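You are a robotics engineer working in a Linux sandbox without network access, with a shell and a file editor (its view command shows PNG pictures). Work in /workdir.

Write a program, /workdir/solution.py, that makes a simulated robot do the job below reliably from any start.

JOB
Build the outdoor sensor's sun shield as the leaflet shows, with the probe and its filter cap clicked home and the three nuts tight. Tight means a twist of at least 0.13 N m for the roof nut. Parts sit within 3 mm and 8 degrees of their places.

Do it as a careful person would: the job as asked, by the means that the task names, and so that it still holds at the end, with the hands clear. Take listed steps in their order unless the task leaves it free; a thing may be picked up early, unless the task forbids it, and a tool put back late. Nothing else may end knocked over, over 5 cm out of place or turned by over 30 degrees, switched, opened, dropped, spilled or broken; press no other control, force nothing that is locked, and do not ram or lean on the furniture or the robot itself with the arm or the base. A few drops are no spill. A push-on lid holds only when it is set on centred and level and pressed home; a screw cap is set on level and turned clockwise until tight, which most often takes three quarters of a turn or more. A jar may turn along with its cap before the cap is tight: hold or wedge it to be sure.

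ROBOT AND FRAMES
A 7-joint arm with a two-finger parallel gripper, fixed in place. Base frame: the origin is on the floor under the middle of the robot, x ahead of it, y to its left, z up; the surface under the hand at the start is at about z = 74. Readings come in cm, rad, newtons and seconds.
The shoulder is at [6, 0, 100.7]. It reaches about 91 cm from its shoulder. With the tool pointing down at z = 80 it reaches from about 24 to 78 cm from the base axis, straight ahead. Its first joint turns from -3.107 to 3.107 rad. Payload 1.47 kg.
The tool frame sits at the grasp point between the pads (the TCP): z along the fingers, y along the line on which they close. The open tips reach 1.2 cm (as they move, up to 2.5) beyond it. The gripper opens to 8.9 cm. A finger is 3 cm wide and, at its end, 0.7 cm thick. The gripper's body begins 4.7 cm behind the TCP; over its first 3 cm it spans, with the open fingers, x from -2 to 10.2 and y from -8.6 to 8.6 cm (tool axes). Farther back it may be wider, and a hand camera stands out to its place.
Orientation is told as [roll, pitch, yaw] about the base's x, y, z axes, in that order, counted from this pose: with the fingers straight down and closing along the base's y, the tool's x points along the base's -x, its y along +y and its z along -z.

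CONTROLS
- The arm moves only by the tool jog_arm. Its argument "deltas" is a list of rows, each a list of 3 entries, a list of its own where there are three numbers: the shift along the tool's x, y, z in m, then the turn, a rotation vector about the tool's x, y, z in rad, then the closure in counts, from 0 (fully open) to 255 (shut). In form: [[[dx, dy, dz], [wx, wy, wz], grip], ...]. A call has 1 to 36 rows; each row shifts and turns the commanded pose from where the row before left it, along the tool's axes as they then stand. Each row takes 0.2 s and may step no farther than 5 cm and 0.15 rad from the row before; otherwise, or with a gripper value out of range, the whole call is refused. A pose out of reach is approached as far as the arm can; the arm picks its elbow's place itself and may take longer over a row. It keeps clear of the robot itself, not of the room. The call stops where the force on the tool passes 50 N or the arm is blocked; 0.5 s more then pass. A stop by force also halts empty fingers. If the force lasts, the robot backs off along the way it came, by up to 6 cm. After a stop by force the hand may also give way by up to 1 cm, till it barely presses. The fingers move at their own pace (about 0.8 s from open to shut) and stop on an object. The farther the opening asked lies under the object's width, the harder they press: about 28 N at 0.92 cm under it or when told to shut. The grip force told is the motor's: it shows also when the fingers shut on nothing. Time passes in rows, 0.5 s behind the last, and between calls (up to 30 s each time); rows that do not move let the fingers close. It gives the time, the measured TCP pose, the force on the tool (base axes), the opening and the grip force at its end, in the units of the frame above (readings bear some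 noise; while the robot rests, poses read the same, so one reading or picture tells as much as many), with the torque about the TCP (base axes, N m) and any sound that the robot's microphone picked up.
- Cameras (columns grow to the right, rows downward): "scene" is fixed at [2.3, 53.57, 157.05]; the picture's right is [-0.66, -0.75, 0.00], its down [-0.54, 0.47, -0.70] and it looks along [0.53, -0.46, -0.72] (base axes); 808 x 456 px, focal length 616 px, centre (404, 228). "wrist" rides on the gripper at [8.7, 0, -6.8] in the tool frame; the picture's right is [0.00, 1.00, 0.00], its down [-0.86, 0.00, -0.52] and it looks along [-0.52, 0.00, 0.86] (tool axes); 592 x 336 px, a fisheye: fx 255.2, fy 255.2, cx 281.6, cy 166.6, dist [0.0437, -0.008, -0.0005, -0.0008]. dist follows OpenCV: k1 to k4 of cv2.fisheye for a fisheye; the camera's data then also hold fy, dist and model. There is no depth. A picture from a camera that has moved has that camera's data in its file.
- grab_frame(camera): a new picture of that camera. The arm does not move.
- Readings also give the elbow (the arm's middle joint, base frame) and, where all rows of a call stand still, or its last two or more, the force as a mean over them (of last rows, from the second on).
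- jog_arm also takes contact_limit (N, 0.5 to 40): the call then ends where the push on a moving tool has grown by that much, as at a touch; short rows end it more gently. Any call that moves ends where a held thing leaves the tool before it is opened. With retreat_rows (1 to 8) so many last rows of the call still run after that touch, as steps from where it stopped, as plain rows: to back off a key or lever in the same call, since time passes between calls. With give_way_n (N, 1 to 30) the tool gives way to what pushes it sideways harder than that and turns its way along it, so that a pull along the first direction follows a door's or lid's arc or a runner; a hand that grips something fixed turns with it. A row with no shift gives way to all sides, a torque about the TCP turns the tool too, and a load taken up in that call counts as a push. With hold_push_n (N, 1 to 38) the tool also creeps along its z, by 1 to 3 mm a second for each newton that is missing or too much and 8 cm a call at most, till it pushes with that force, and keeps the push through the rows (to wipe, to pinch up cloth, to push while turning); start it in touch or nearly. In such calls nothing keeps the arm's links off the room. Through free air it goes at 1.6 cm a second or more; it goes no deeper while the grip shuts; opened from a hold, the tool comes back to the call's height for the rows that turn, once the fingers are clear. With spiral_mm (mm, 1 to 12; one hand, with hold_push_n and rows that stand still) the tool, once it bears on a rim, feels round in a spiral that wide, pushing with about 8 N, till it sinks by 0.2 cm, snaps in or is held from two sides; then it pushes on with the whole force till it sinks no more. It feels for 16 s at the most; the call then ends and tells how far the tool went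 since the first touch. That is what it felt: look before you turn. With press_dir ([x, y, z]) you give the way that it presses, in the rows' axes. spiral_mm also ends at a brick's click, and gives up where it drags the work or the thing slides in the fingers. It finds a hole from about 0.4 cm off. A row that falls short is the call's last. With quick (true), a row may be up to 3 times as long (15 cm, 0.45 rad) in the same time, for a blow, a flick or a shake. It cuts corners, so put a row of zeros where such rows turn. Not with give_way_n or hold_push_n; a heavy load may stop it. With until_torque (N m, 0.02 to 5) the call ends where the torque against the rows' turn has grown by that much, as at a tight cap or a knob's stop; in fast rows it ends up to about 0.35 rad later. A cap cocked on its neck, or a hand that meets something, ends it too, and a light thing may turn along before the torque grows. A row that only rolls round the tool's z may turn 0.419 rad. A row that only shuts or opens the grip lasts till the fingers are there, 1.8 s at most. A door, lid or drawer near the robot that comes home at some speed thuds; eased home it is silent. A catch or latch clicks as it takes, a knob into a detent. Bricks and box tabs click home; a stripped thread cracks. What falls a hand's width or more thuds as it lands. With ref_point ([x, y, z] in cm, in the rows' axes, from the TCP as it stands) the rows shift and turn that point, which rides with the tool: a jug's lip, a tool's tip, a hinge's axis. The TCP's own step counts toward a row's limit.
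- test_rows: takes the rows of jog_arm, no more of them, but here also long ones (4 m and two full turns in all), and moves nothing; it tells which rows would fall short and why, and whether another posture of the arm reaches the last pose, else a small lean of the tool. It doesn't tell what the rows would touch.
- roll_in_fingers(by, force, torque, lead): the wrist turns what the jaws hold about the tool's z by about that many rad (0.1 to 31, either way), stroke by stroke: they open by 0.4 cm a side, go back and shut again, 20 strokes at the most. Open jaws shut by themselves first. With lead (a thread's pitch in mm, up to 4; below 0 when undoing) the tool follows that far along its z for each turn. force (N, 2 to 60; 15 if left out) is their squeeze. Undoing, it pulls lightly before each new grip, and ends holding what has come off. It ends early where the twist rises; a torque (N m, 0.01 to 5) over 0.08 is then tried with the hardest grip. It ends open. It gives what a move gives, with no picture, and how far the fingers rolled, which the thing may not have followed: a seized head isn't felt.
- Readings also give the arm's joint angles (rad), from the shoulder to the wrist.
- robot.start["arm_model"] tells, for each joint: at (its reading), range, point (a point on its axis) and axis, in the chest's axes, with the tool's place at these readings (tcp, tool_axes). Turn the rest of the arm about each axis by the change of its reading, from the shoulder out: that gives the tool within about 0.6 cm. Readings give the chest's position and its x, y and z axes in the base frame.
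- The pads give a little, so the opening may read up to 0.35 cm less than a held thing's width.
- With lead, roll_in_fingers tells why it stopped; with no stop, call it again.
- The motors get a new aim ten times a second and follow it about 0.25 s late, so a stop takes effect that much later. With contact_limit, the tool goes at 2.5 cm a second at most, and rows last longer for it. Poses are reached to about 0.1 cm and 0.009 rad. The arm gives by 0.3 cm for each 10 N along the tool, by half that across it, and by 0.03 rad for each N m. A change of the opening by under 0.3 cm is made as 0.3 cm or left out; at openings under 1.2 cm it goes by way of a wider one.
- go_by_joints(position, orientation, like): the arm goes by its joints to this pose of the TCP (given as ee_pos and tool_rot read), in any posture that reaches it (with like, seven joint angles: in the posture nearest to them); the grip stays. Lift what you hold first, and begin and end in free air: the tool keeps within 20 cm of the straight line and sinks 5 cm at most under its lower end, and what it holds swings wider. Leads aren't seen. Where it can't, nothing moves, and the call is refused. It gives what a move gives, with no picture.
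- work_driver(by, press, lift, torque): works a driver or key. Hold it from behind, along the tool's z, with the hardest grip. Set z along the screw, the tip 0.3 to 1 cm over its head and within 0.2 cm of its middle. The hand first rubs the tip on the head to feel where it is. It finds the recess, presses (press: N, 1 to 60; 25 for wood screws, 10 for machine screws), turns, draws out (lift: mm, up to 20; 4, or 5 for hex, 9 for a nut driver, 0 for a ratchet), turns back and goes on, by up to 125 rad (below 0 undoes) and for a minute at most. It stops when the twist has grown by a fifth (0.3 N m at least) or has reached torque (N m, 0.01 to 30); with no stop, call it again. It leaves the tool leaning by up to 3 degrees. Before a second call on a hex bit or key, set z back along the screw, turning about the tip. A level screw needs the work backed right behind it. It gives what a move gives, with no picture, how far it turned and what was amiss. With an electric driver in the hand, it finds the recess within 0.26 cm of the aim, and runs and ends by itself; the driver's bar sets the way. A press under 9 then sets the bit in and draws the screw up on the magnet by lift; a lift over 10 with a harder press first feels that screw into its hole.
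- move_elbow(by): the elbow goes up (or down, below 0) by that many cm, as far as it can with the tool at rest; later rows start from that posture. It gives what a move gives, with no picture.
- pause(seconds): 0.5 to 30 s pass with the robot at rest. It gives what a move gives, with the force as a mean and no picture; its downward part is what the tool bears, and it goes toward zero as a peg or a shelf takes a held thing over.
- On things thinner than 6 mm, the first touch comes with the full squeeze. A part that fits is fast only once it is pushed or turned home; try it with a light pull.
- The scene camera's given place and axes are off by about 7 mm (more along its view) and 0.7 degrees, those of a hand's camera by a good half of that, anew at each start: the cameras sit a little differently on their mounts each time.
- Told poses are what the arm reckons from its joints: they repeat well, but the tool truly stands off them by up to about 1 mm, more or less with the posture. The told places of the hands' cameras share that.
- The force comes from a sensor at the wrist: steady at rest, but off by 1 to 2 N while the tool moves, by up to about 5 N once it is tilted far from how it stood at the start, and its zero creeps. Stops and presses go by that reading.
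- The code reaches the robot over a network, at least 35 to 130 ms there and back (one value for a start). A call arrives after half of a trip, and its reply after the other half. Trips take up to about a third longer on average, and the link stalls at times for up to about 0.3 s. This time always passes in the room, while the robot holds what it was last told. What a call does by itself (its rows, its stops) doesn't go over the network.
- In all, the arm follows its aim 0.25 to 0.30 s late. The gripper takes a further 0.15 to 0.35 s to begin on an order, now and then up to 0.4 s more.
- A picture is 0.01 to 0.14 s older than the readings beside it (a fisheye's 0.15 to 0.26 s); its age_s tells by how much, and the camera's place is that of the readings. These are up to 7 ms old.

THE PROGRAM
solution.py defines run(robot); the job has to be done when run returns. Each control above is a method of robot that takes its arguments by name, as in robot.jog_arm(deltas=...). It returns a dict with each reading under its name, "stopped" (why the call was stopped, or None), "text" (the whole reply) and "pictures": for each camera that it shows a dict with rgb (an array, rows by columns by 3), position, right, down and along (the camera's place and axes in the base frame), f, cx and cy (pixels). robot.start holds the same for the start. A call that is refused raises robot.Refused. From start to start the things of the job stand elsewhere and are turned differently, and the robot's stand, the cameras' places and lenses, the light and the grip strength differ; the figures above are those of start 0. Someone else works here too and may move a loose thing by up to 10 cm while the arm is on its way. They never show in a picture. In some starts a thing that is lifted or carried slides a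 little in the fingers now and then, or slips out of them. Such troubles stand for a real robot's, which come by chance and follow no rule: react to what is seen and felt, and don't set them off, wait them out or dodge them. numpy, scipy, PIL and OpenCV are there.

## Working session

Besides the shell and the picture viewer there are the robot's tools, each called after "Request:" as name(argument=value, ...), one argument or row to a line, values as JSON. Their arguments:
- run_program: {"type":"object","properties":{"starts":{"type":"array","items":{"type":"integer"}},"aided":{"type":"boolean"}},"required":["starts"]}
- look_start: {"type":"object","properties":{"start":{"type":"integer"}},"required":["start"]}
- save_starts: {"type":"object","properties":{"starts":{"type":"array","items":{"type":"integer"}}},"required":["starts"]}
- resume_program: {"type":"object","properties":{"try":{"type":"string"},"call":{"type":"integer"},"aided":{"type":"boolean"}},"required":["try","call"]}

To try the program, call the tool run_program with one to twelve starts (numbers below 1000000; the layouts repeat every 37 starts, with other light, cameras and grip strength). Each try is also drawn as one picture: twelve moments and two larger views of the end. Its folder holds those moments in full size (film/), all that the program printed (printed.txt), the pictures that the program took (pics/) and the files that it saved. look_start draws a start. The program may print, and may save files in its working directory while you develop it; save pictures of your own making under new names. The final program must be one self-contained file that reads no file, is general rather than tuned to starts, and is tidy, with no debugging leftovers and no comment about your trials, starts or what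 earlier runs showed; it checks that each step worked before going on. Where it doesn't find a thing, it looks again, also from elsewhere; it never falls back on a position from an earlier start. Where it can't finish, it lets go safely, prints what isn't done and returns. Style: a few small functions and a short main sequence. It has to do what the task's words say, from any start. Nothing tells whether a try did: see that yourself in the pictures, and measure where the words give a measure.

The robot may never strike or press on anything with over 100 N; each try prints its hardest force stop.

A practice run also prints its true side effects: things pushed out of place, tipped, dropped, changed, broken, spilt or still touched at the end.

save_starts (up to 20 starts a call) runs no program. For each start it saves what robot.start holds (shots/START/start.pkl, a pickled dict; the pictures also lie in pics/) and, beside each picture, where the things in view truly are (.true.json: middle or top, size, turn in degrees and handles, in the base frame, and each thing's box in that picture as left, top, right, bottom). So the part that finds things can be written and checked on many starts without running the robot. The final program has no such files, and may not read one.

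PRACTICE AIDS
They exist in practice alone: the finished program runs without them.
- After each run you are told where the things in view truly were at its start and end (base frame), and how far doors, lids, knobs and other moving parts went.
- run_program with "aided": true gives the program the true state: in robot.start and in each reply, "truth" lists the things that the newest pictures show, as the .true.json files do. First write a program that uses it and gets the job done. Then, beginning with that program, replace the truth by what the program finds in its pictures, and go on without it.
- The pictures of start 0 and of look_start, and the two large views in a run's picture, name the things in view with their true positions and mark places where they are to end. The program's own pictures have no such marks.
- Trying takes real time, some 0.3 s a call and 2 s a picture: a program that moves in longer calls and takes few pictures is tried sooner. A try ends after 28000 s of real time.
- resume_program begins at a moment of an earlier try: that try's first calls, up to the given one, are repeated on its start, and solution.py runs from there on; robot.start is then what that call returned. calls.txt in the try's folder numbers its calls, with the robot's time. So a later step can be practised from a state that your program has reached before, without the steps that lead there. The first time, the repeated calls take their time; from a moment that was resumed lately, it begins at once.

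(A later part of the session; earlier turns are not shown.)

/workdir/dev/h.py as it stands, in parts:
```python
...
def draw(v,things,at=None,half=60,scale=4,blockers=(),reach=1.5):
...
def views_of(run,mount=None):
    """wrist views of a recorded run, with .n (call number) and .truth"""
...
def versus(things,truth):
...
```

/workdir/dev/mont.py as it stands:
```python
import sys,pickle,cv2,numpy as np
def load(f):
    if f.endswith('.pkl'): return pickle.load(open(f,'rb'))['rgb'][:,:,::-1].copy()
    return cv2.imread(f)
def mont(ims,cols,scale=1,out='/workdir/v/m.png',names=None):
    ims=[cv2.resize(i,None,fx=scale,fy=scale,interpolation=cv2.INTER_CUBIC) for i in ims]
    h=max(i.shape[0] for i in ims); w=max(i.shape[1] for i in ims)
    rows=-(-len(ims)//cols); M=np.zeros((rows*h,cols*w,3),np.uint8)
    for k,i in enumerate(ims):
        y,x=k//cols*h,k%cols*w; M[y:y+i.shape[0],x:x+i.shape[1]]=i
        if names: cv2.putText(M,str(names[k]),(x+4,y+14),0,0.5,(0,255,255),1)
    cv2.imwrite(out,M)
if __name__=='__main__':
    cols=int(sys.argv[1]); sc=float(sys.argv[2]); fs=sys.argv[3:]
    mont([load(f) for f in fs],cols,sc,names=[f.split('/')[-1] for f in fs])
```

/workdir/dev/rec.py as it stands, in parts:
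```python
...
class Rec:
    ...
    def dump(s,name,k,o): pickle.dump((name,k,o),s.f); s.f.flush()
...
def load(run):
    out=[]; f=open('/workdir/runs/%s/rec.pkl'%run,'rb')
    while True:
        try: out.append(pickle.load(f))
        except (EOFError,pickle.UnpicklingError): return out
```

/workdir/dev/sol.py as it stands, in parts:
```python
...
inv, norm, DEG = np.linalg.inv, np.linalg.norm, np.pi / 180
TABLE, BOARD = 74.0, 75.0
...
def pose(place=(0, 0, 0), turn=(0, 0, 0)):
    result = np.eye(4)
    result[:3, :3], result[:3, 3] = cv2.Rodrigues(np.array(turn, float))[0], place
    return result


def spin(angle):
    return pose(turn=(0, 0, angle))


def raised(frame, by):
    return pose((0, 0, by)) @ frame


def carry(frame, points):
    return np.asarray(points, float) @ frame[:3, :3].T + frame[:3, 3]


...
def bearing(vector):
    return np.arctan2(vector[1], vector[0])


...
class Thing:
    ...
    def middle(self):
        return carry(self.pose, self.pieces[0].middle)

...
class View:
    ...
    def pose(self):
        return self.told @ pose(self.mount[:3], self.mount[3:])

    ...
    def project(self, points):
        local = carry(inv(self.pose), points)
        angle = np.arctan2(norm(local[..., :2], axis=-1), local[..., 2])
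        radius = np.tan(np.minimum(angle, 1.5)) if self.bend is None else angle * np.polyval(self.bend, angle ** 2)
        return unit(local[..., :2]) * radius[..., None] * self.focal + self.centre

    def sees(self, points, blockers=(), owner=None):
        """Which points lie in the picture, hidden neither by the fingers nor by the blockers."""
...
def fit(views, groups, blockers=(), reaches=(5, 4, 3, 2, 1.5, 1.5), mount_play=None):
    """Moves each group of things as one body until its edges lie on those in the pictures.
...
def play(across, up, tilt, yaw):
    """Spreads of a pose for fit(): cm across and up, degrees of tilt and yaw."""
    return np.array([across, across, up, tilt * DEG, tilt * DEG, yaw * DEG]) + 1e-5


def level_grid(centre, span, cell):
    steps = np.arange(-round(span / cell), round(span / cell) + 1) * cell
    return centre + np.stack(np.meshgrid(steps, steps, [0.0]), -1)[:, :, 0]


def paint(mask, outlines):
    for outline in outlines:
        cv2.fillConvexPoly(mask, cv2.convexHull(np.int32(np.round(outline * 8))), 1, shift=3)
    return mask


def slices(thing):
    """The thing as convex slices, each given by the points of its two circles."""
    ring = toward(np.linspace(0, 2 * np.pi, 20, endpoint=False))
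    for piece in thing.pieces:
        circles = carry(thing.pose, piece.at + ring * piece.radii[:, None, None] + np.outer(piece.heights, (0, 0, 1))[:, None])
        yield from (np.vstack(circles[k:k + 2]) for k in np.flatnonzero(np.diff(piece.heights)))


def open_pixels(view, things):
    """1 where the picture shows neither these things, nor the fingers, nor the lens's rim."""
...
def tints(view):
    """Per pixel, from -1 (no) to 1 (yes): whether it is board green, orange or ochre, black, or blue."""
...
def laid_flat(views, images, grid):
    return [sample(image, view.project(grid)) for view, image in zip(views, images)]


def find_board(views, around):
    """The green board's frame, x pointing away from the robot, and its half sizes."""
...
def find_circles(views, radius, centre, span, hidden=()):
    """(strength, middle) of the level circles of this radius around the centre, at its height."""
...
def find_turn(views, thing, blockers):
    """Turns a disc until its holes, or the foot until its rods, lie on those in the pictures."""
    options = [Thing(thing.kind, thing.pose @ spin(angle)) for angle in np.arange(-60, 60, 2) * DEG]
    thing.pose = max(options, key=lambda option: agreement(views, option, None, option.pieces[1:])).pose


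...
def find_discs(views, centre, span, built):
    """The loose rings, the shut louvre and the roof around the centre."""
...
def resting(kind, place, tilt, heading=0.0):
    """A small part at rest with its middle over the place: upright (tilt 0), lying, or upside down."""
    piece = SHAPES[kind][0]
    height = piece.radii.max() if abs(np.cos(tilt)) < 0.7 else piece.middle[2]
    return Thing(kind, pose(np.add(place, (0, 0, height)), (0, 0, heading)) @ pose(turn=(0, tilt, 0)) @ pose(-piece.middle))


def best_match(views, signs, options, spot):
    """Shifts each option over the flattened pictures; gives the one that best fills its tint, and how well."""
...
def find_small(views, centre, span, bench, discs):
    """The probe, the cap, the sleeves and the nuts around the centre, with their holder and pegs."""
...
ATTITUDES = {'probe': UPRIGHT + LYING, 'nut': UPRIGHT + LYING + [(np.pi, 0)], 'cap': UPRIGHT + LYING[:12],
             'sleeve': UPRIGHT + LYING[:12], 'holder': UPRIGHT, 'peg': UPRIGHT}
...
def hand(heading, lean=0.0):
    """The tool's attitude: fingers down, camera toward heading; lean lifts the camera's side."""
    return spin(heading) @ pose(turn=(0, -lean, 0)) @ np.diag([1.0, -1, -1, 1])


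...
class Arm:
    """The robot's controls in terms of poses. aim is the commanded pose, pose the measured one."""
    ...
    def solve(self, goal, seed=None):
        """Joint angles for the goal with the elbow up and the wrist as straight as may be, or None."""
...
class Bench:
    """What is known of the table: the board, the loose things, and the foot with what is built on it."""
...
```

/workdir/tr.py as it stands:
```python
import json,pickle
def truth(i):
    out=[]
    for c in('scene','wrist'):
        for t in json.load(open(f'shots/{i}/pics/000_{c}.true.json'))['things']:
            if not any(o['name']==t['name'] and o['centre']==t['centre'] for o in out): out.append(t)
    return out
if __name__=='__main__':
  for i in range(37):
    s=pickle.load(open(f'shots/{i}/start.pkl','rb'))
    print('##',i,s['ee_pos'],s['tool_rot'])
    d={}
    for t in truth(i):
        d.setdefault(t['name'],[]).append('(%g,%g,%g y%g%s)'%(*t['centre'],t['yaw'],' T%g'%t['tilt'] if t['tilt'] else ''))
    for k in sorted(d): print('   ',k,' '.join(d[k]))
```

```bash
cd /workdir; cat > dev/t6.py <<'E'
from h import *
MOUNT=np.array([.4,.4,.6,.008,.008,.008])
def survey(V,S):
    b=Bench(*find_board([S,V[0]],V[0].tool[:3,3])); W=V[1:6]; t=[time.time()]
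    c=find_circles(W,4.59,(*b.frame[:2,3],BOARD+1.78),14)
    foot=Thing('foot',pose((*c[0][1][:2],BOARD))@spin(bearing(b.frame[:3,0])))
    rods=foot.pieces; foot.pieces=rods[:1]
    fit(W,[([foot],play(1,0,0,0))],(),(6,5,4,3,2),MOUNT); foot.pieces=rods; t.append(time.time())
    find_turn(W,foot,[]); t.append(time.time())
    discs=find_discs(W,b.frame[:3,3],50,[foot]); t.append(time.time())
    fit(W,[([d],play(.5,0,0,3)) for d in discs+[foot]],[foot],(3,2,1.5,1.5),MOUNT); t.append(time.time())
    b=Bench(*find_board(W,b.frame[:3,3])); b.built=[foot]; t.append(time.time())
    small=find_small(W,b.frame[:3,3],50,b,discs); t.append(time.time())
    b.loose=discs+small
    return b,np.diff(t)
if __name__=='__main__':
  for s in map(int,sys.argv[1:]):
    V,S,truth=views_of('010_start%d'%s)
    b,t=survey(V,S)
    print(s,t.round(1),V[0].mount*[1,1,1,100,100,100],b.half,carry(inv(b.frame),b.built[0].pose[:3,3]),len(b.loose)); print('   ',versus(b.built+b.loose,truth))
    pickle.dump((V[0].mount,b),open('v/bench%d.pkl'%s,'wb'))
E
(python3 dev/t6.py 15 27 16 17 > v/a.txt 2>&1 &  python3 dev/t6.py 28 29 13 8 > v/b.txt 2>&1; wait); cat v/a.txt v/b.txt
```

```text
15 [0.1 0.9 2.  1.3 0.4 5.8] [ 0.095  0.193  0.27  -0.163  0.488  0.302] [15.75  39.875] [-6.087 -0.075  0.   ] 19
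    fo[-1  0  0]-0 ro[ 0 -1  1]+0 ri[-3  4 -2]+1 ri[-2  2 -3]+2 T4/0 ri[-1  3 -2]+1 ri[ 0 -1  2]+0 ri[1 0 5]+1 sh[ 1 -1  3]+0 ri[-2 -1 -1]-2 T4/0 roof?[ 85.6 -19.8  76.4] sl[-2 -1  0] ca[0 0 0] T90/90 sl[-1  0  0] sl[-2  0  0] nu[ 0 -1  0] pr[ 0 -1 -2] nu[-1 -2  0] T90/90 nut?[ 60.5 -20.1  76.1] peg?[79.  -3.5 75.4] peg?[79.  -5.3 75.4]
27 [0.2 1.  2.3 1.8 0.2 5.6] [ 0.354  0.017 -0.454 -0.141 -0.85  -0.215] [15.5 39.5] [-6.058  0.078 -0.   ] 18
    fo[0 1 0]-0 ro[0 1 0]-0 ri[0 1 0]+0 ri[ 0  0 -1]-0 ri[0 1 0]-0 ri[0 1 0]+0 ri[0 1 0]-0 sh[0 0 0]+0 ri[ 0  1 -1]+1 roof?[ 90.5 -24.8  76.5] shut louvre?[104.    1.3  76.2] shut louvre?[ 89.  -16.6  76.1] ca[0 0 3] T0/89 sl[0 1 0] sl[0 1 0] sl[0 1 0] nu[1 1 0] holder?[ 47.  -20.5  74.6] nu[1 1 0]
16 [0.2 0.9 2.3 2.4 0.3 6.1] [-0.089  0.363 -0.364  0.081  0.563  0.372] [15.645 39.598] [-6.078  0.091  0.   ] 18
    fo[ 0 -1  0]+0 ro[ 0 -1  1]+0 ri[ 0  0 -1]+1 ri[-1  0 -2]+0 ri[ 0 -1  2]+0 ri[-1  0  0]+0 ri[-1  0  1]-0 ri[ 1 -1  3]-0 sh[ 1 -1  3]+0 roof?[ 53.5 -74.4  76.5] shut louvre?[ 82.5 -65.6  76.3] ca[ 1 -1  0] T90/90 sl[-1 -1  0] T90/90 sl[-1  0  0] sl[-1 -1  0] pr[ 0 -1 -2] nu[-1 -1  0] nu[ 0 -1  0] nu[-1  0  0]
17 [0.2 1.1 2.5 1.9 0.3 5.5] [-0.471  0.02   1.304  0.947  0.347 -0.051] [15.625 39.625] [-5.977 -0.047  0.   ] 15
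    fo[1 0 0]+0 ri[-1  3 -2]+0 ro[1 1 1]+0 ri[1 1 0]-0 ri[1 0 1]+0 ri[ 0  3 -2]+0 ri[1 0 2]-0 ri[1 0 0]+0 sh[ 1 -4 -2]-1 roof?[ 86.3 -25.7  76.4] sl[0 0 0] ca[2 0 0] T90/89 sl[-1  0  0] T90/90 sl[0 1 0] holder?[ 46.4 -11.5  75.6] nut?[ 60.7 -25.   76.1]
28 [0.1 0.8 2.4 1.3 0.4 4.5] [-0.04  -0.14   0.126  0.169 -0.464  0.606] [15.549 39.37 ] [-5.979 -0.248  0.   ] 17
    fo[ 1 -1  0]-0 ri[ 0  1 -1]+0 ri[1 0 1]-0 ri[-2  1 -2]-0 ro[ 0  1 -1]+0 ri[0 1 0]+0 ri[1 0 0]+0 ri[2 0 0]+0 sh[-1  1 -1]+0 roof?[ 90.4 -14.8  76.7] shut louvre?[104.7  11.9  76.2] sl[0 0 0] sl[0 0 0] ca[0 0 0] T90/90 sl[0 0 0] pr[-1 -1 -2] nu[1 1 0] T90/90 nu[0 1 0]
29 [0.3 0.9 2.4 1.9 0.4 5.9] [-0.487  0.015 -0.688  0.235  0.354 -0.442] [15.5  39.25] [-5.907 -0.025  0.   ] 16
    fo[1 0 0]-0 ro[0 1 1]-0 ri[1 0 1]-0 ri[1 1 1]+0 ri[1 2 1]-0 ri[ 1  0 -1]+0 ri[-1  2 -3]-0 sh[0 4 4]+0 ri[ 1  2 -4]-0 T7/8 sl[1 0 0] ca[1 0 3] T0/90 sl[1 0 0] sl[1 0 0] nu[1 0 0] peg?[ 84.7 -17.4  74.4] peg?[ 84.7 -19.9  74.4] peg?[ 84.7 -14.9  74.4]
13 [0.1 1.1 2.8 1.9 0.4 5.7] [-0.089 -0.091 -0.938  0.478  1.717 -0.639] [15.5 39.5] [-6.013  0.141 -0.   ] 17
    fo[1 0 0]+0 ro[1 1 2]+0 ri[-2  2 -3]+1 ri[4 3 5]+1 ri[-1  0 -1]+0 ri[2 1 2]+1 ri[-2  2 -4]+0 ri[-1  1 -1]+0 sh[2 5 7]-1 shut louvre?[99.7  5.2 76.2] ca[1 0 0] T90/90 sl[0 0 0] sl[1 0 0] T90/90 sl[0 0 0] nu[2 1 0] peg?[ 79.7 -19.1  74.4] peg?[ 79.7 -16.7  74.4] peg?[ 79.7 -23.4  74.4]
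8 [0.1 0.9 2.2 1.9 0.4 5. ] [0.171 0.466 0.263 0.405 0.43  0.466] [15.567 39.65 ] [-6.    -0.115 -0.   ] 13
    fo[-1 -1  0]+0 ri[-1 -1 -1]+0 ri[-2  5 -4]+0 ri[-1  0  0]+0 ri[-3  3 -3]+1 ro[-1 -1  0]+0 ri[-1 -1  1]+0 ri[0 0 2]+0 sh[-1 -1  0]+0 ca[-1  1  0] T90/90 sl[-1  0  0] sl[-1  0  0] peg?[ 79.6 -19.   74.4] peg?[ 79.5 -22.2  74.4]
```

```bash
cd /workdir; cat > dev/t7.py <<'E'
from h import *
ims=[]
for s in (27,17,29,13,8,28):
    V,S,truth=views_of('010_start%d'%s); v=V[4]; t=tints(v)
    im=np.uint8(v.rgb[:,:,::-1]); g=np.uint8((np.stack([t['blue'],t['black'],t['warm']],-1)+1)*127)
    ims+=[im[:240,100:500],g[:240,100:500]]
mont(ims,4,1.2)
E
python3 dev/t7.py
```

```text
(no output)
```

View /workdir/v/m.png

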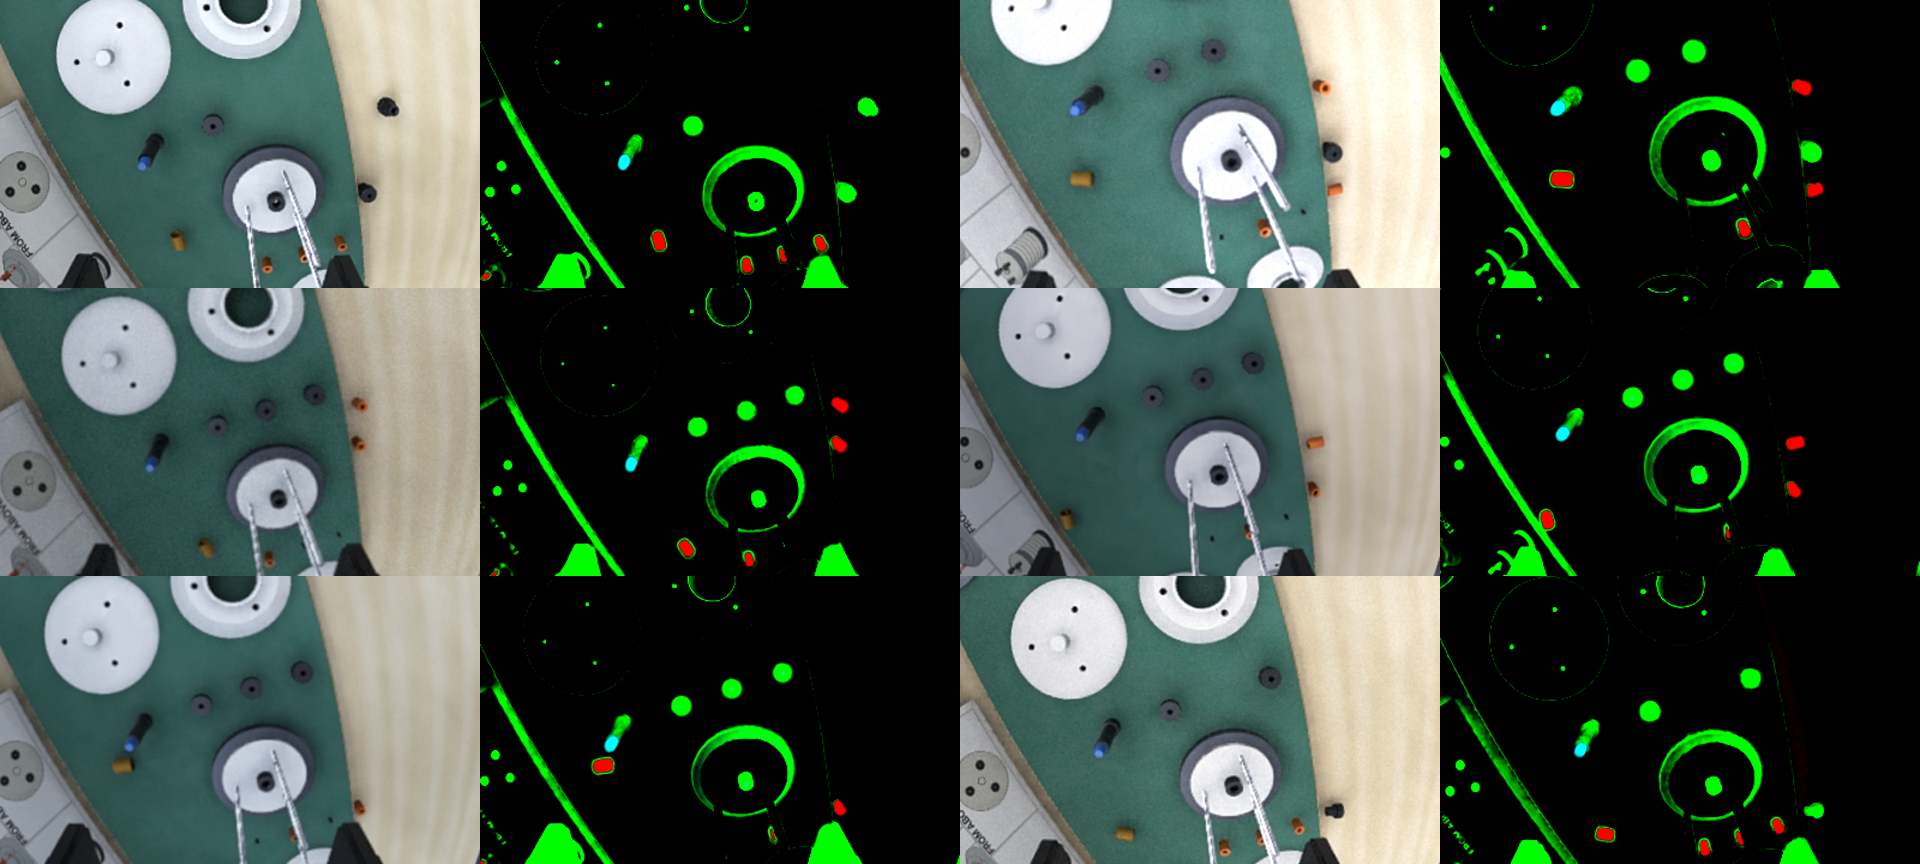

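```bash
cd /workdir; cat > dev/t7.py <<'E'
from h import *
ims=[]
for s in (27,29):
    m,b=pickle.load(open('v/bench%d.pkl'%s,'rb'))
    V,S,truth=views_of('010_start%d'%s,m); cap=[t for t in b.loose if t.kind=='cap'][0]; print([t for t in truth if t['name']=='filter cap'])
    W=[v for v in V[1:] if v.sees(cap.middle[None])[0]]; W=W[:5]+sorted(W,key=lambda v:norm(v.eye-cap.middle))[:2]
    for v in W: ims.append(draw(v,[cap],cap.middle,22,5))
    for v in W:
        o=np.round(v.project(cap.middle)).astype(int); g=np.uint8((tints(v)['warm']+1)*127); g=cv2.copyMakeBorder(g,*[22]*4,0)[o[1]:o[1]+44,o[0]:o[0]+44]; ims.append(cv2.resize(np.dstack([g]*3),None,fx=5,fy=5))
mont(ims,7,1)
E
python3 dev/t7.py
```

```text
[{'name': 'filter cap', 'centre': [74.8, -12.4, 75.8], 'size': [1.6, 1.6, 2.2], 'yaw': 173.0, 'tilt': 89, 'foot_top_z': [74.7, 76.9]}]
[{'name': 'filter cap', 'centre': [72.7, 0.3, 75.8], 'size': [1.6, 1.6, 2.2], 'yaw': 130.0, 'tilt': 90, 'foot_top_z': [75.0, 76.6]}]
```

View /workdir/v/m.png

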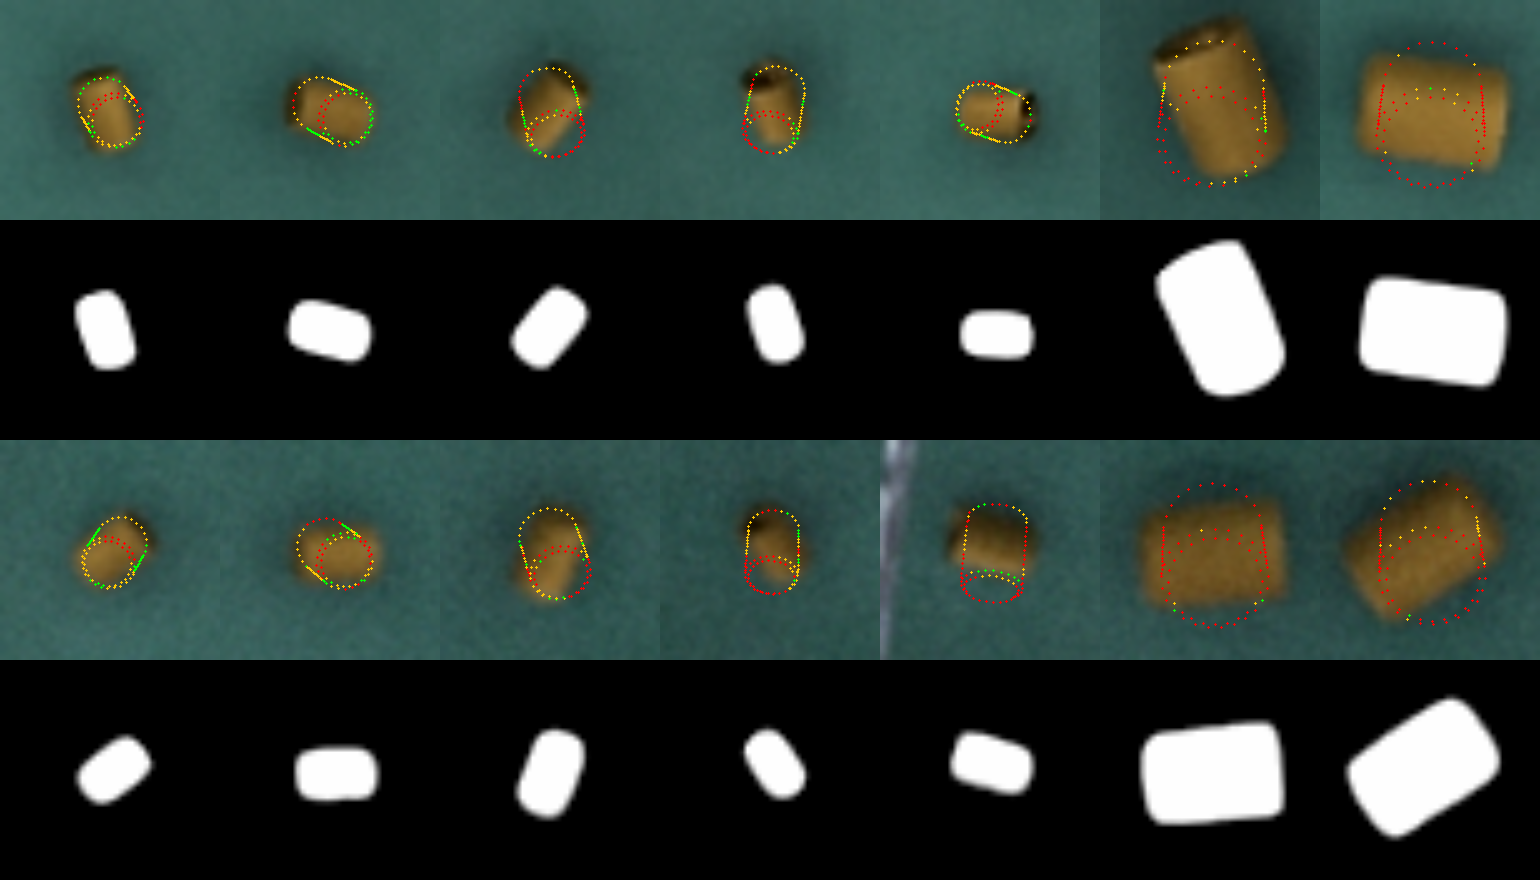

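```bash
cd /workdir; cat > dev/t7.py <<'E'
from h import *
s=27
m,b=pickle.load(open('v/bench%d.pkl'%s,'rb'))
V,S,truth=views_of('010_start%d'%s,m); cap=[t for t in b.loose if t.kind=='cap'][0]; W=V[1:6]
signs=[tints(v)['warm']*open_pixels(v,b.built) for v in W]
grid=level_grid((*b.frame[:2,3],75.1),50,.2); votes=cv2.GaussianBlur(sum(laid_flat(W,signs,grid)),(0,0),1.5)*(norm(grid-cap.middle,axis=-1)<5)
spot=grid[np.unravel_index(votes.argmax(),votes.shape)]; print(spot,votes.max(),cap.middle)
for tilt,h in ATTITUDES['cap']:
    t,f=best_match(W,signs,[resting('cap',(*spot[:2],75),tilt,h)],spot); print(round(tilt,1),round(h/DEG),t.middle if t else None,round(f,2))
E
python3 dev/t7.py
```

```text
[ 74.89 -12.42  75.1 ] 4.6805587 [ 74.79 -12.42  76.1 ]
0 0 [ 74.79 -12.42  76.1 ] 0.49
1.6 0 [ 74.79 -12.42  75.8 ] 0.17
1.6 15 [ 74.69 -12.42  75.8 ] 0.2
1.6 30 [ 74.79 -12.42  75.8 ] 0.27
1.6 45 [ 74.79 -12.42  75.8 ] 0.35
1.6 60 [ 74.79 -12.42  75.8 ] 0.4
1.6 75 [ 74.79 -12.42  75.8 ] 0.43
1.6 90 [ 74.79 -12.42  75.8 ] 0.42
1.6 105 [ 74.79 -12.42  75.8 ] 0.37
1.6 120 [ 74.79 -12.52  75.8 ] 0.31
1.6 135 [ 74.69 -12.42  75.8 ] 0.26
1.6 150 [ 74.79 -12.42  75.8 ] 0.22
1.6 165 [ 74.89 -12.42  75.8 ] 0.18
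```

```bash
cd /workdir; cat >> dev/t7.py <<'E'
ims=[]
for tilt,h in ((0,0),(np.pi/2,83*DEG)):
  t=resting('cap',(74.79,-12.42,75),tilt,h)
  for v,sh in zip(W,laid_flat(W,signs,level_grid(spot,3.5,.1))):
    shadows = [v.eye + (p - v.eye) * (spot[2] - v.eye[2]) / (p[:, 2:] - v.eye[2]) for p in slices(t)]
    mask=paint(np.zeros((71,71),np.float32),[(x-spot+3.5)[:,:2]/.1 for x in shadows])
    ims.append(np.uint8(np.dstack([mask*255,(sh+1)*127,(sh+1)*127])))
mont(ims,5,3)
E
python3 dev/t7.py >/dev/null
```

```text
(no output)
```

View /workdir/v/m.png

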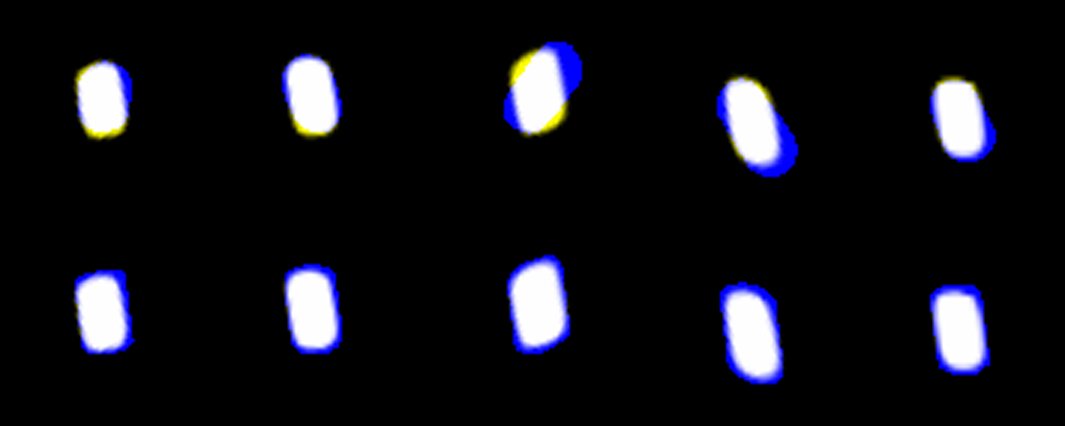

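```bash
cd /workdir; cat > dev/t8.py <<'E'
from h import *
from tr import truth
class R: pass
for i in range(37):
    r=R(); r.start=pickle.load(open(f'shots/{i}/start.pkl','rb')); arm=Arm(r); T=truth(i); f=[t for t in T if t['name']=='shield foot'][0]
    for t in T:
        if t['name'] in('shut louvre','louvre ring','shield roof'):
            p=np.array(t['centre']); p[2]=75+1.72; h=bearing(p-arm.points[0]); ok=[]
            for lean in (0,10,20,30,40,50,60,70):
                tool=pose(p)@hand(h,lean*DEG)@pose((1.5*np.sign(lean),0,-2.28))
                j=arm.solve(tool)
                if j is not None and arm.solve(raised(tool,3),j) is not None: ok.append(lean)
                if ok==[0]: break
            if ok!=[0]: print(i,t['name'],t['centre'],t['tilt'],'foot',f['centre'][:2],'r %.1f'%norm(p-arm.points[1]),ok)
print(arm.points,arm.end[:3,3],arm.limits.T)
E
python3 dev/t8.py
```

```text
0 shut louvre [76.1, -35.3, 76.2] 0 foot [57.0, 0.0] r 82.1 [20, 30, 40, 50, 60, 70]
2 shut louvre [67.5, -43.7, 76.2] 0 foot [57.0, -10.0] r 79.2 [10, 20, 30, 40, 50, 60, 70]
3 shut louvre [67.5, -38.7, 76.2] 0 foot [57.0, -5.0] r 76.5 [10, 20, 30, 40, 50, 60, 70]
4 shut louvre [67.5, -43.7, 76.2] 0 foot [57.0, -10.0] r 79.2 [10, 20, 30, 40, 50, 60, 70]
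5 shut louvre [80.3, -39.9, 76.2] 0 foot [60.7, -3.1] r 87.7 [40, 50, 60, 70]
6 louvre ring [72.5, 28.7, 76.2] 0 foot [62.0, -5.0] r 76.3 [10, 20, 30, 40, 50, 60, 70]
6 shut louvre [72.5, -38.7, 76.2] 0 foot [62.0, -5.0] r 80.6 [20, 30, 40, 50, 60, 70]
7 louvre ring [58.0, -53.2, 76.2] 0 foot [61.0, -19.5] r 78.2 [10, 20, 30, 40, 50, 60, 70]
7 shut louvre [71.5, -53.2, 76.2] 0 foot [61.0, -19.5] r 87.8 [40, 50, 60, 70]
7 shield roof [71.5, -39.5, 76.2] 0 foot [61.0, -19.5] r 80.2 [20, 30, 40, 50, 60, 70]
8 shut louvre [67.5, -44.9, 76.2] 0 foot [56.8, -11.3] r 79.8 [20, 30, 40, 50, 60, 70]
9 louvre ring [74.8, 25.7, 76.2] 0 foot [57.0, -10.0] r 77.3 [10, 20, 30, 40, 50, 60, 70]
9 shut louvre [67.5, -43.7, 76.2] 0 foot [57.0, -10.0] r 79.2 [10, 20, 30, 40, 50, 60, 70]
10 shut louvre [67.5, -43.7, 76.2] 0 foot [57.0, -10.0] r 79.2 [10, 20, 30, 40, 50, 60, 70]
11 shut louvre [71.0, -43.5, 76.2] 0 foot [60.9, -9.7] r 81.8 [20, 30, 40, 50, 60, 70]
12 louvre ring [79.0, 26.3, 76.2] 0 foot [61.3, -10.2] r 81.2 [20, 30, 40, 50, 60, 70]
12 shut louvre [72.4, -43.8, 76.2] 0 foot [61.3, -10.2] r 83.1 [20, 30, 40, 50, 60, 70]
12 shield roof [72.1, -30.1, 76.2] 0 foot [61.3, -10.2] r 76.5 [10, 20, 30, 40, 50, 60, 70]
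13 shut louvre [76.6, -44.6, 76.2] 0 foot [57.0, -10.0] r 86.9 [30, 40, 50, 60, 70]
14 louvre ring [67.5, 43.7, 76.2] 0 foot [57.0, 10.0] r 79.2 [10, 20, 30, 40, 50, 60, 70]
15 louvre ring [75.7, 28.2, 76.2] 0 foot [57.0, -10.0] r 78.9 [10, 20, 30, 40, 50, 60, 70]
15 shut louvre [67.5, -43.7, 76.2] 0 foot [57.0, -10.0] r 79.2 [10, 20, 30, 40, 50, 60, 70]
16 shut louvre [23.1, -78.9, 76.2] 0 foot [39.5, -47.7] r 84.2 [30, 40, 50, 60, 70]
16 shield roof [32.8, -69.2, 76.2] 0 foot [39.5, -47.7] r 78.0 [10, 20, 30, 40, 50, 60, 70]
17 shut louvre [74.9, -50.6, 76.2] 0 foot [57.0, -15.0] r 88.8 [40, 50, 60, 70]
18 shut louvre [67.5, -43.7, 76.2] 0 foot [57.0, -10.0] r 79.2 [10, 20, 30, 40, 50, 60, 70]
19 shut louvre [72.5, -48.7, 76.2] 0 foot [62.0, -15.0] r 85.8 [30, 40, 50, 60, 70]
19 shield roof [72.5, -35.0, 76.2] 0 foot [62.0, -15.0] r 78.9 [10, 20, 30, 40, 50, 60, 70]
20 shut louvre [67.5, -38.7, 76.2] 0 foot [57.0, -5.0] r 76.5 [10, 20, 30, 40, 50, 60, 70]
21 shut louvre [67.5, -48.7, 76.2] 0 foot [57.0, -15.0] r 82.0 [20, 30, 40, 50, 60, 70]
22 louvre ring [72.5, 28.7, 76.2] 0 foot [62.0, -5.0] r 76.3 [10, 20, 30, 40, 50, 60, 70]
22 shut louvre [72.5, -38.7, 76.2] 0 foot [62.0, -5.0] r 80.6 [20, 30, 40, 50, 60, 70]
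23 shut louvre [74.4, -36.1, 76.2] 0 foot [57.0, 0.0] r 81.0 [20, 30, 40, 50, 60, 70]
24 shut louvre [67.5, -43.7, 76.2] 0 foot [57.0, -10.0] r 79.2 [10, 20, 30, 40, 50, 60, 70]
25 shut louvre [67.5, -53.7, 76.2] 0 foot [57.0, -20.0] r 85.1 [30, 40, 50, 60, 70]
25 shield roof [67.5, -40.0, 76.2] 0 foot [57.0, -20.0] r 77.2 [10, 20, 30, 40, 50, 60, 70]
26 shut louvre [75.3, -47.3, 76.2] 0 foot [57.0, -10.0] r 87.3 [40, 50, 60, 70]
27 louvre ring [81.9, 21.3, 76.2] 0 foot [62.0, -15.0] r 82.4 [20, 30, 40, 50, 60, 70]
27 shut louvre [72.5, -48.7, 76.2] 0 foot [62.0, -15.0] r 85.8 [30, 40, 50, 60, 70]
27 shield roof [72.5, -35.0, 76.2] 0 foot [62.0, -15.0] r 78.9 [10, 20, 30, 40, 50, 60, 70]
28 shut louvre [79.1, -42.6, 76.2] 0 foot [61.4, -6.2] r 87.9 [40, 50, 60, 70]
29 louvre ring [79.9, 33.4, 76.0] 8 foot [62.0, -5.0] r 84.6 [30, 40, 50, 60, 70]
29 shut louvre [72.5, -38.7, 76.2] 0 foot [62.0, -5.0] r 80.6 [20, 30, 40, 50, 60, 70]
30 louvre ring [72.5, 28.7, 76.2] 0 foot [62.0, -5.0] r 76.3 [10, 20, 30, 40, 50, 60, 70]
30 shut louvre [72.5, -38.7, 76.2] 0 foot [62.0, -5.0] r 80.6 [20, 30, 40, 50, 60, 70]
31 shut louvre [67.5, -43.7, 76.2] 0 foot [57.0, -10.0] r 79.2 [10, 20, 30, 40, 50, 60, 70]
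32 shut louvre [74.3, -44.4, 76.2] 0 foot [57.0, -10.0] r 84.9 [30, 40, 50, 60, 70]
33 shut louvre [72.5, -48.7, 76.2] 0 foot [62.0, -15.0] r 85.8 [30, 40, 50, 60, 70]
33 shield roof [72.5, -35.0, 76.2] 0 foot [62.0, -15.0] r 78.9 [10, 20, 30, 40, 50, 60, 70]
34 louvre ring [76.2, 31.7, 76.2] 1 foot [56.2, -3.6] r 80.7 [20, 30, 40, 50, 60, 70]
35 shut louvre [67.5, -43.7, 76.2] 0 foot [57.0, -10.0] r 79.2 [10, 20, 30, 40, 50, 60, 70]
36 louvre ring [72.5, 28.7, 76.2] 0 foot [62.0, -5.0] r 76.3 [10, 20, 30, 40, 50, 60, 70]
36 shut louvre [72.5, -38.7, 76.2] 0 foot [62.0, -5.0] r 80.6 [20, 30, 40, 50, 60, 70]
[[  6.     0.01 100.7 ]
 [  6.     0.01 100.7 ]
 [ -3.27   9.36 126.87]
 [  0.     6.   129.23]
 [ 24.38 -18.9  124.87]
 [ 24.38 -18.9  124.87]
 [ 29.7  -24.33 115.17]] [ 29.71 -24.35 100.19] [[-2.934 -1.905 -2.934  0.068 -2.934 -1.538 -2.934]
 [ 2.934  1.939  2.934  3.039  2.934  2.987  2.934]]
```

```bash
cd /workdir; python3 - <<'E'
import json
d=json.load(open('shots/1/pics/000_scene.true.json')); print({k:(v if k!='things' else len(v)) for k,v in d.items()})
for t in d['things']:
    if t['name'] in('shield roof','roof nut','filter cap','roof sleeve'): print(t)
E
ls start0 start0/pics runs/005_start1 | head -60
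```

```text
{'time_s': 0.0, 'things': 16}
{'name': 'roof sleeve', 'centre': [49.1, 5.9, 75.9], 'size': [1.2, 1.2, 1.8], 'yaw': -90.0, 'tilt': 0, 'foot_top_z': [75.0, 76.8], 'box': [356, 264, 364, 272]}
{'name': 'roof sleeve', 'centre': [54.1, 5.9, 75.9], 'size': [1.2, 1.2, 1.8], 'yaw': -90.0, 'tilt': 0, 'foot_top_z': [75.0, 76.8], 'box': [356, 235, 363, 244]}
{'name': 'roof sleeve', 'centre': [59.1, 5.9, 75.9], 'size': [1.2, 1.2, 1.8], 'yaw': -90.0, 'tilt': 0, 'foot_top_z': [75.0, 76.8], 'box': [355, 207, 363, 216]}
{'name': 'shield roof', 'centre': [66.2, -24.1, 76.2], 'size': [12.0, 12.0, 2.4], 'yaw': -107.0, 'tilt': 0, 'foot_top_z': [75.0, 77.4], 'box': [492, 137, 559, 202]}
{'name': 'filter cap', 'centre': [68.0, -2.8, 75.8], 'size': [1.6, 1.6, 2.2], 'yaw': -5.0, 'tilt': 90, 'foot_top_z': [75.0, 76.6], 'box': [402, 155, 411, 169]}
{'name': 'roof nut', 'centre': [49.2, -14.1, 76.1], 'size': [2.1, 2.0, 2.2], 'yaw': -90.0, 'tilt': 0, 'foot_top_z': [75.0, 77.2]}
{'name': 'roof nut', 'centre': [54.2, -14.1, 76.1], 'size': [2.1, 2.0, 2.2], 'yaw': -90.0, 'tilt': 0, 'foot_top_z': [75.0, 77.2], 'box': [468, 229, 480, 242]}
runs/005_start1:
calls.txt
cap.pkl
cap_s.pkl
film
film.png
foot_a.pkl
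foot_b.pkl
foot_c.pkl
foot_c_s.pkl
leaf.pkl
leaf2.pkl
nut.pkl
pics
printed.txt
probe.pkl
ring_a.pkl
ring_b.pkl
roof.pkl
shut.pkl
sleeve.pkl
solution.py
up.pkl

start0:
pics

start0/pics:
000_scene.json
000_scene.png
000_wrist.json
000_wrist.png
```

View /workdir/start0/pics/000_scene.png

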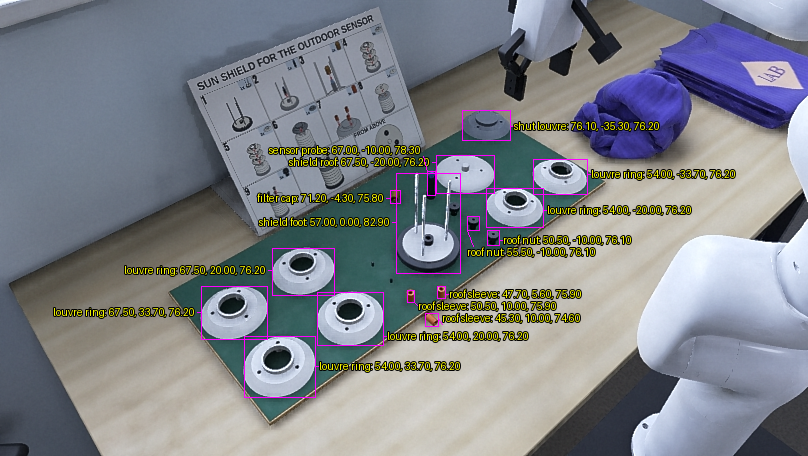

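```bash
cd /workdir; head -16 runs/010_start15/calls.txt | cut -c1-170; grep -h -i -E "snap|heard|left the tool|reset|touch|contact" runs/008_start*/printed.txt runs/009_start*/printed.txt | cut -c1-330 | awk 'NR%7==1' | head -8
```

```text
1 4.1 s go_by_joints
2 4.2 s grab_frame
3 5.4 s go_by_joints
4 5.5 s grab_frame
5 8.6 s go_by_joints
6 8.7 s grab_frame
7 13.6 s go_by_joints
8 13.6 s grab_frame
9 16.8 s go_by_joints
10 16.9 s grab_frame
11 16.9 s grab_frame
12 19.6 s go_by_joints
13 19.7 s grab_frame
14 20.7 s jog_arm
15 26.3 s go_by_joints
16 27.1 s jog_arm
```

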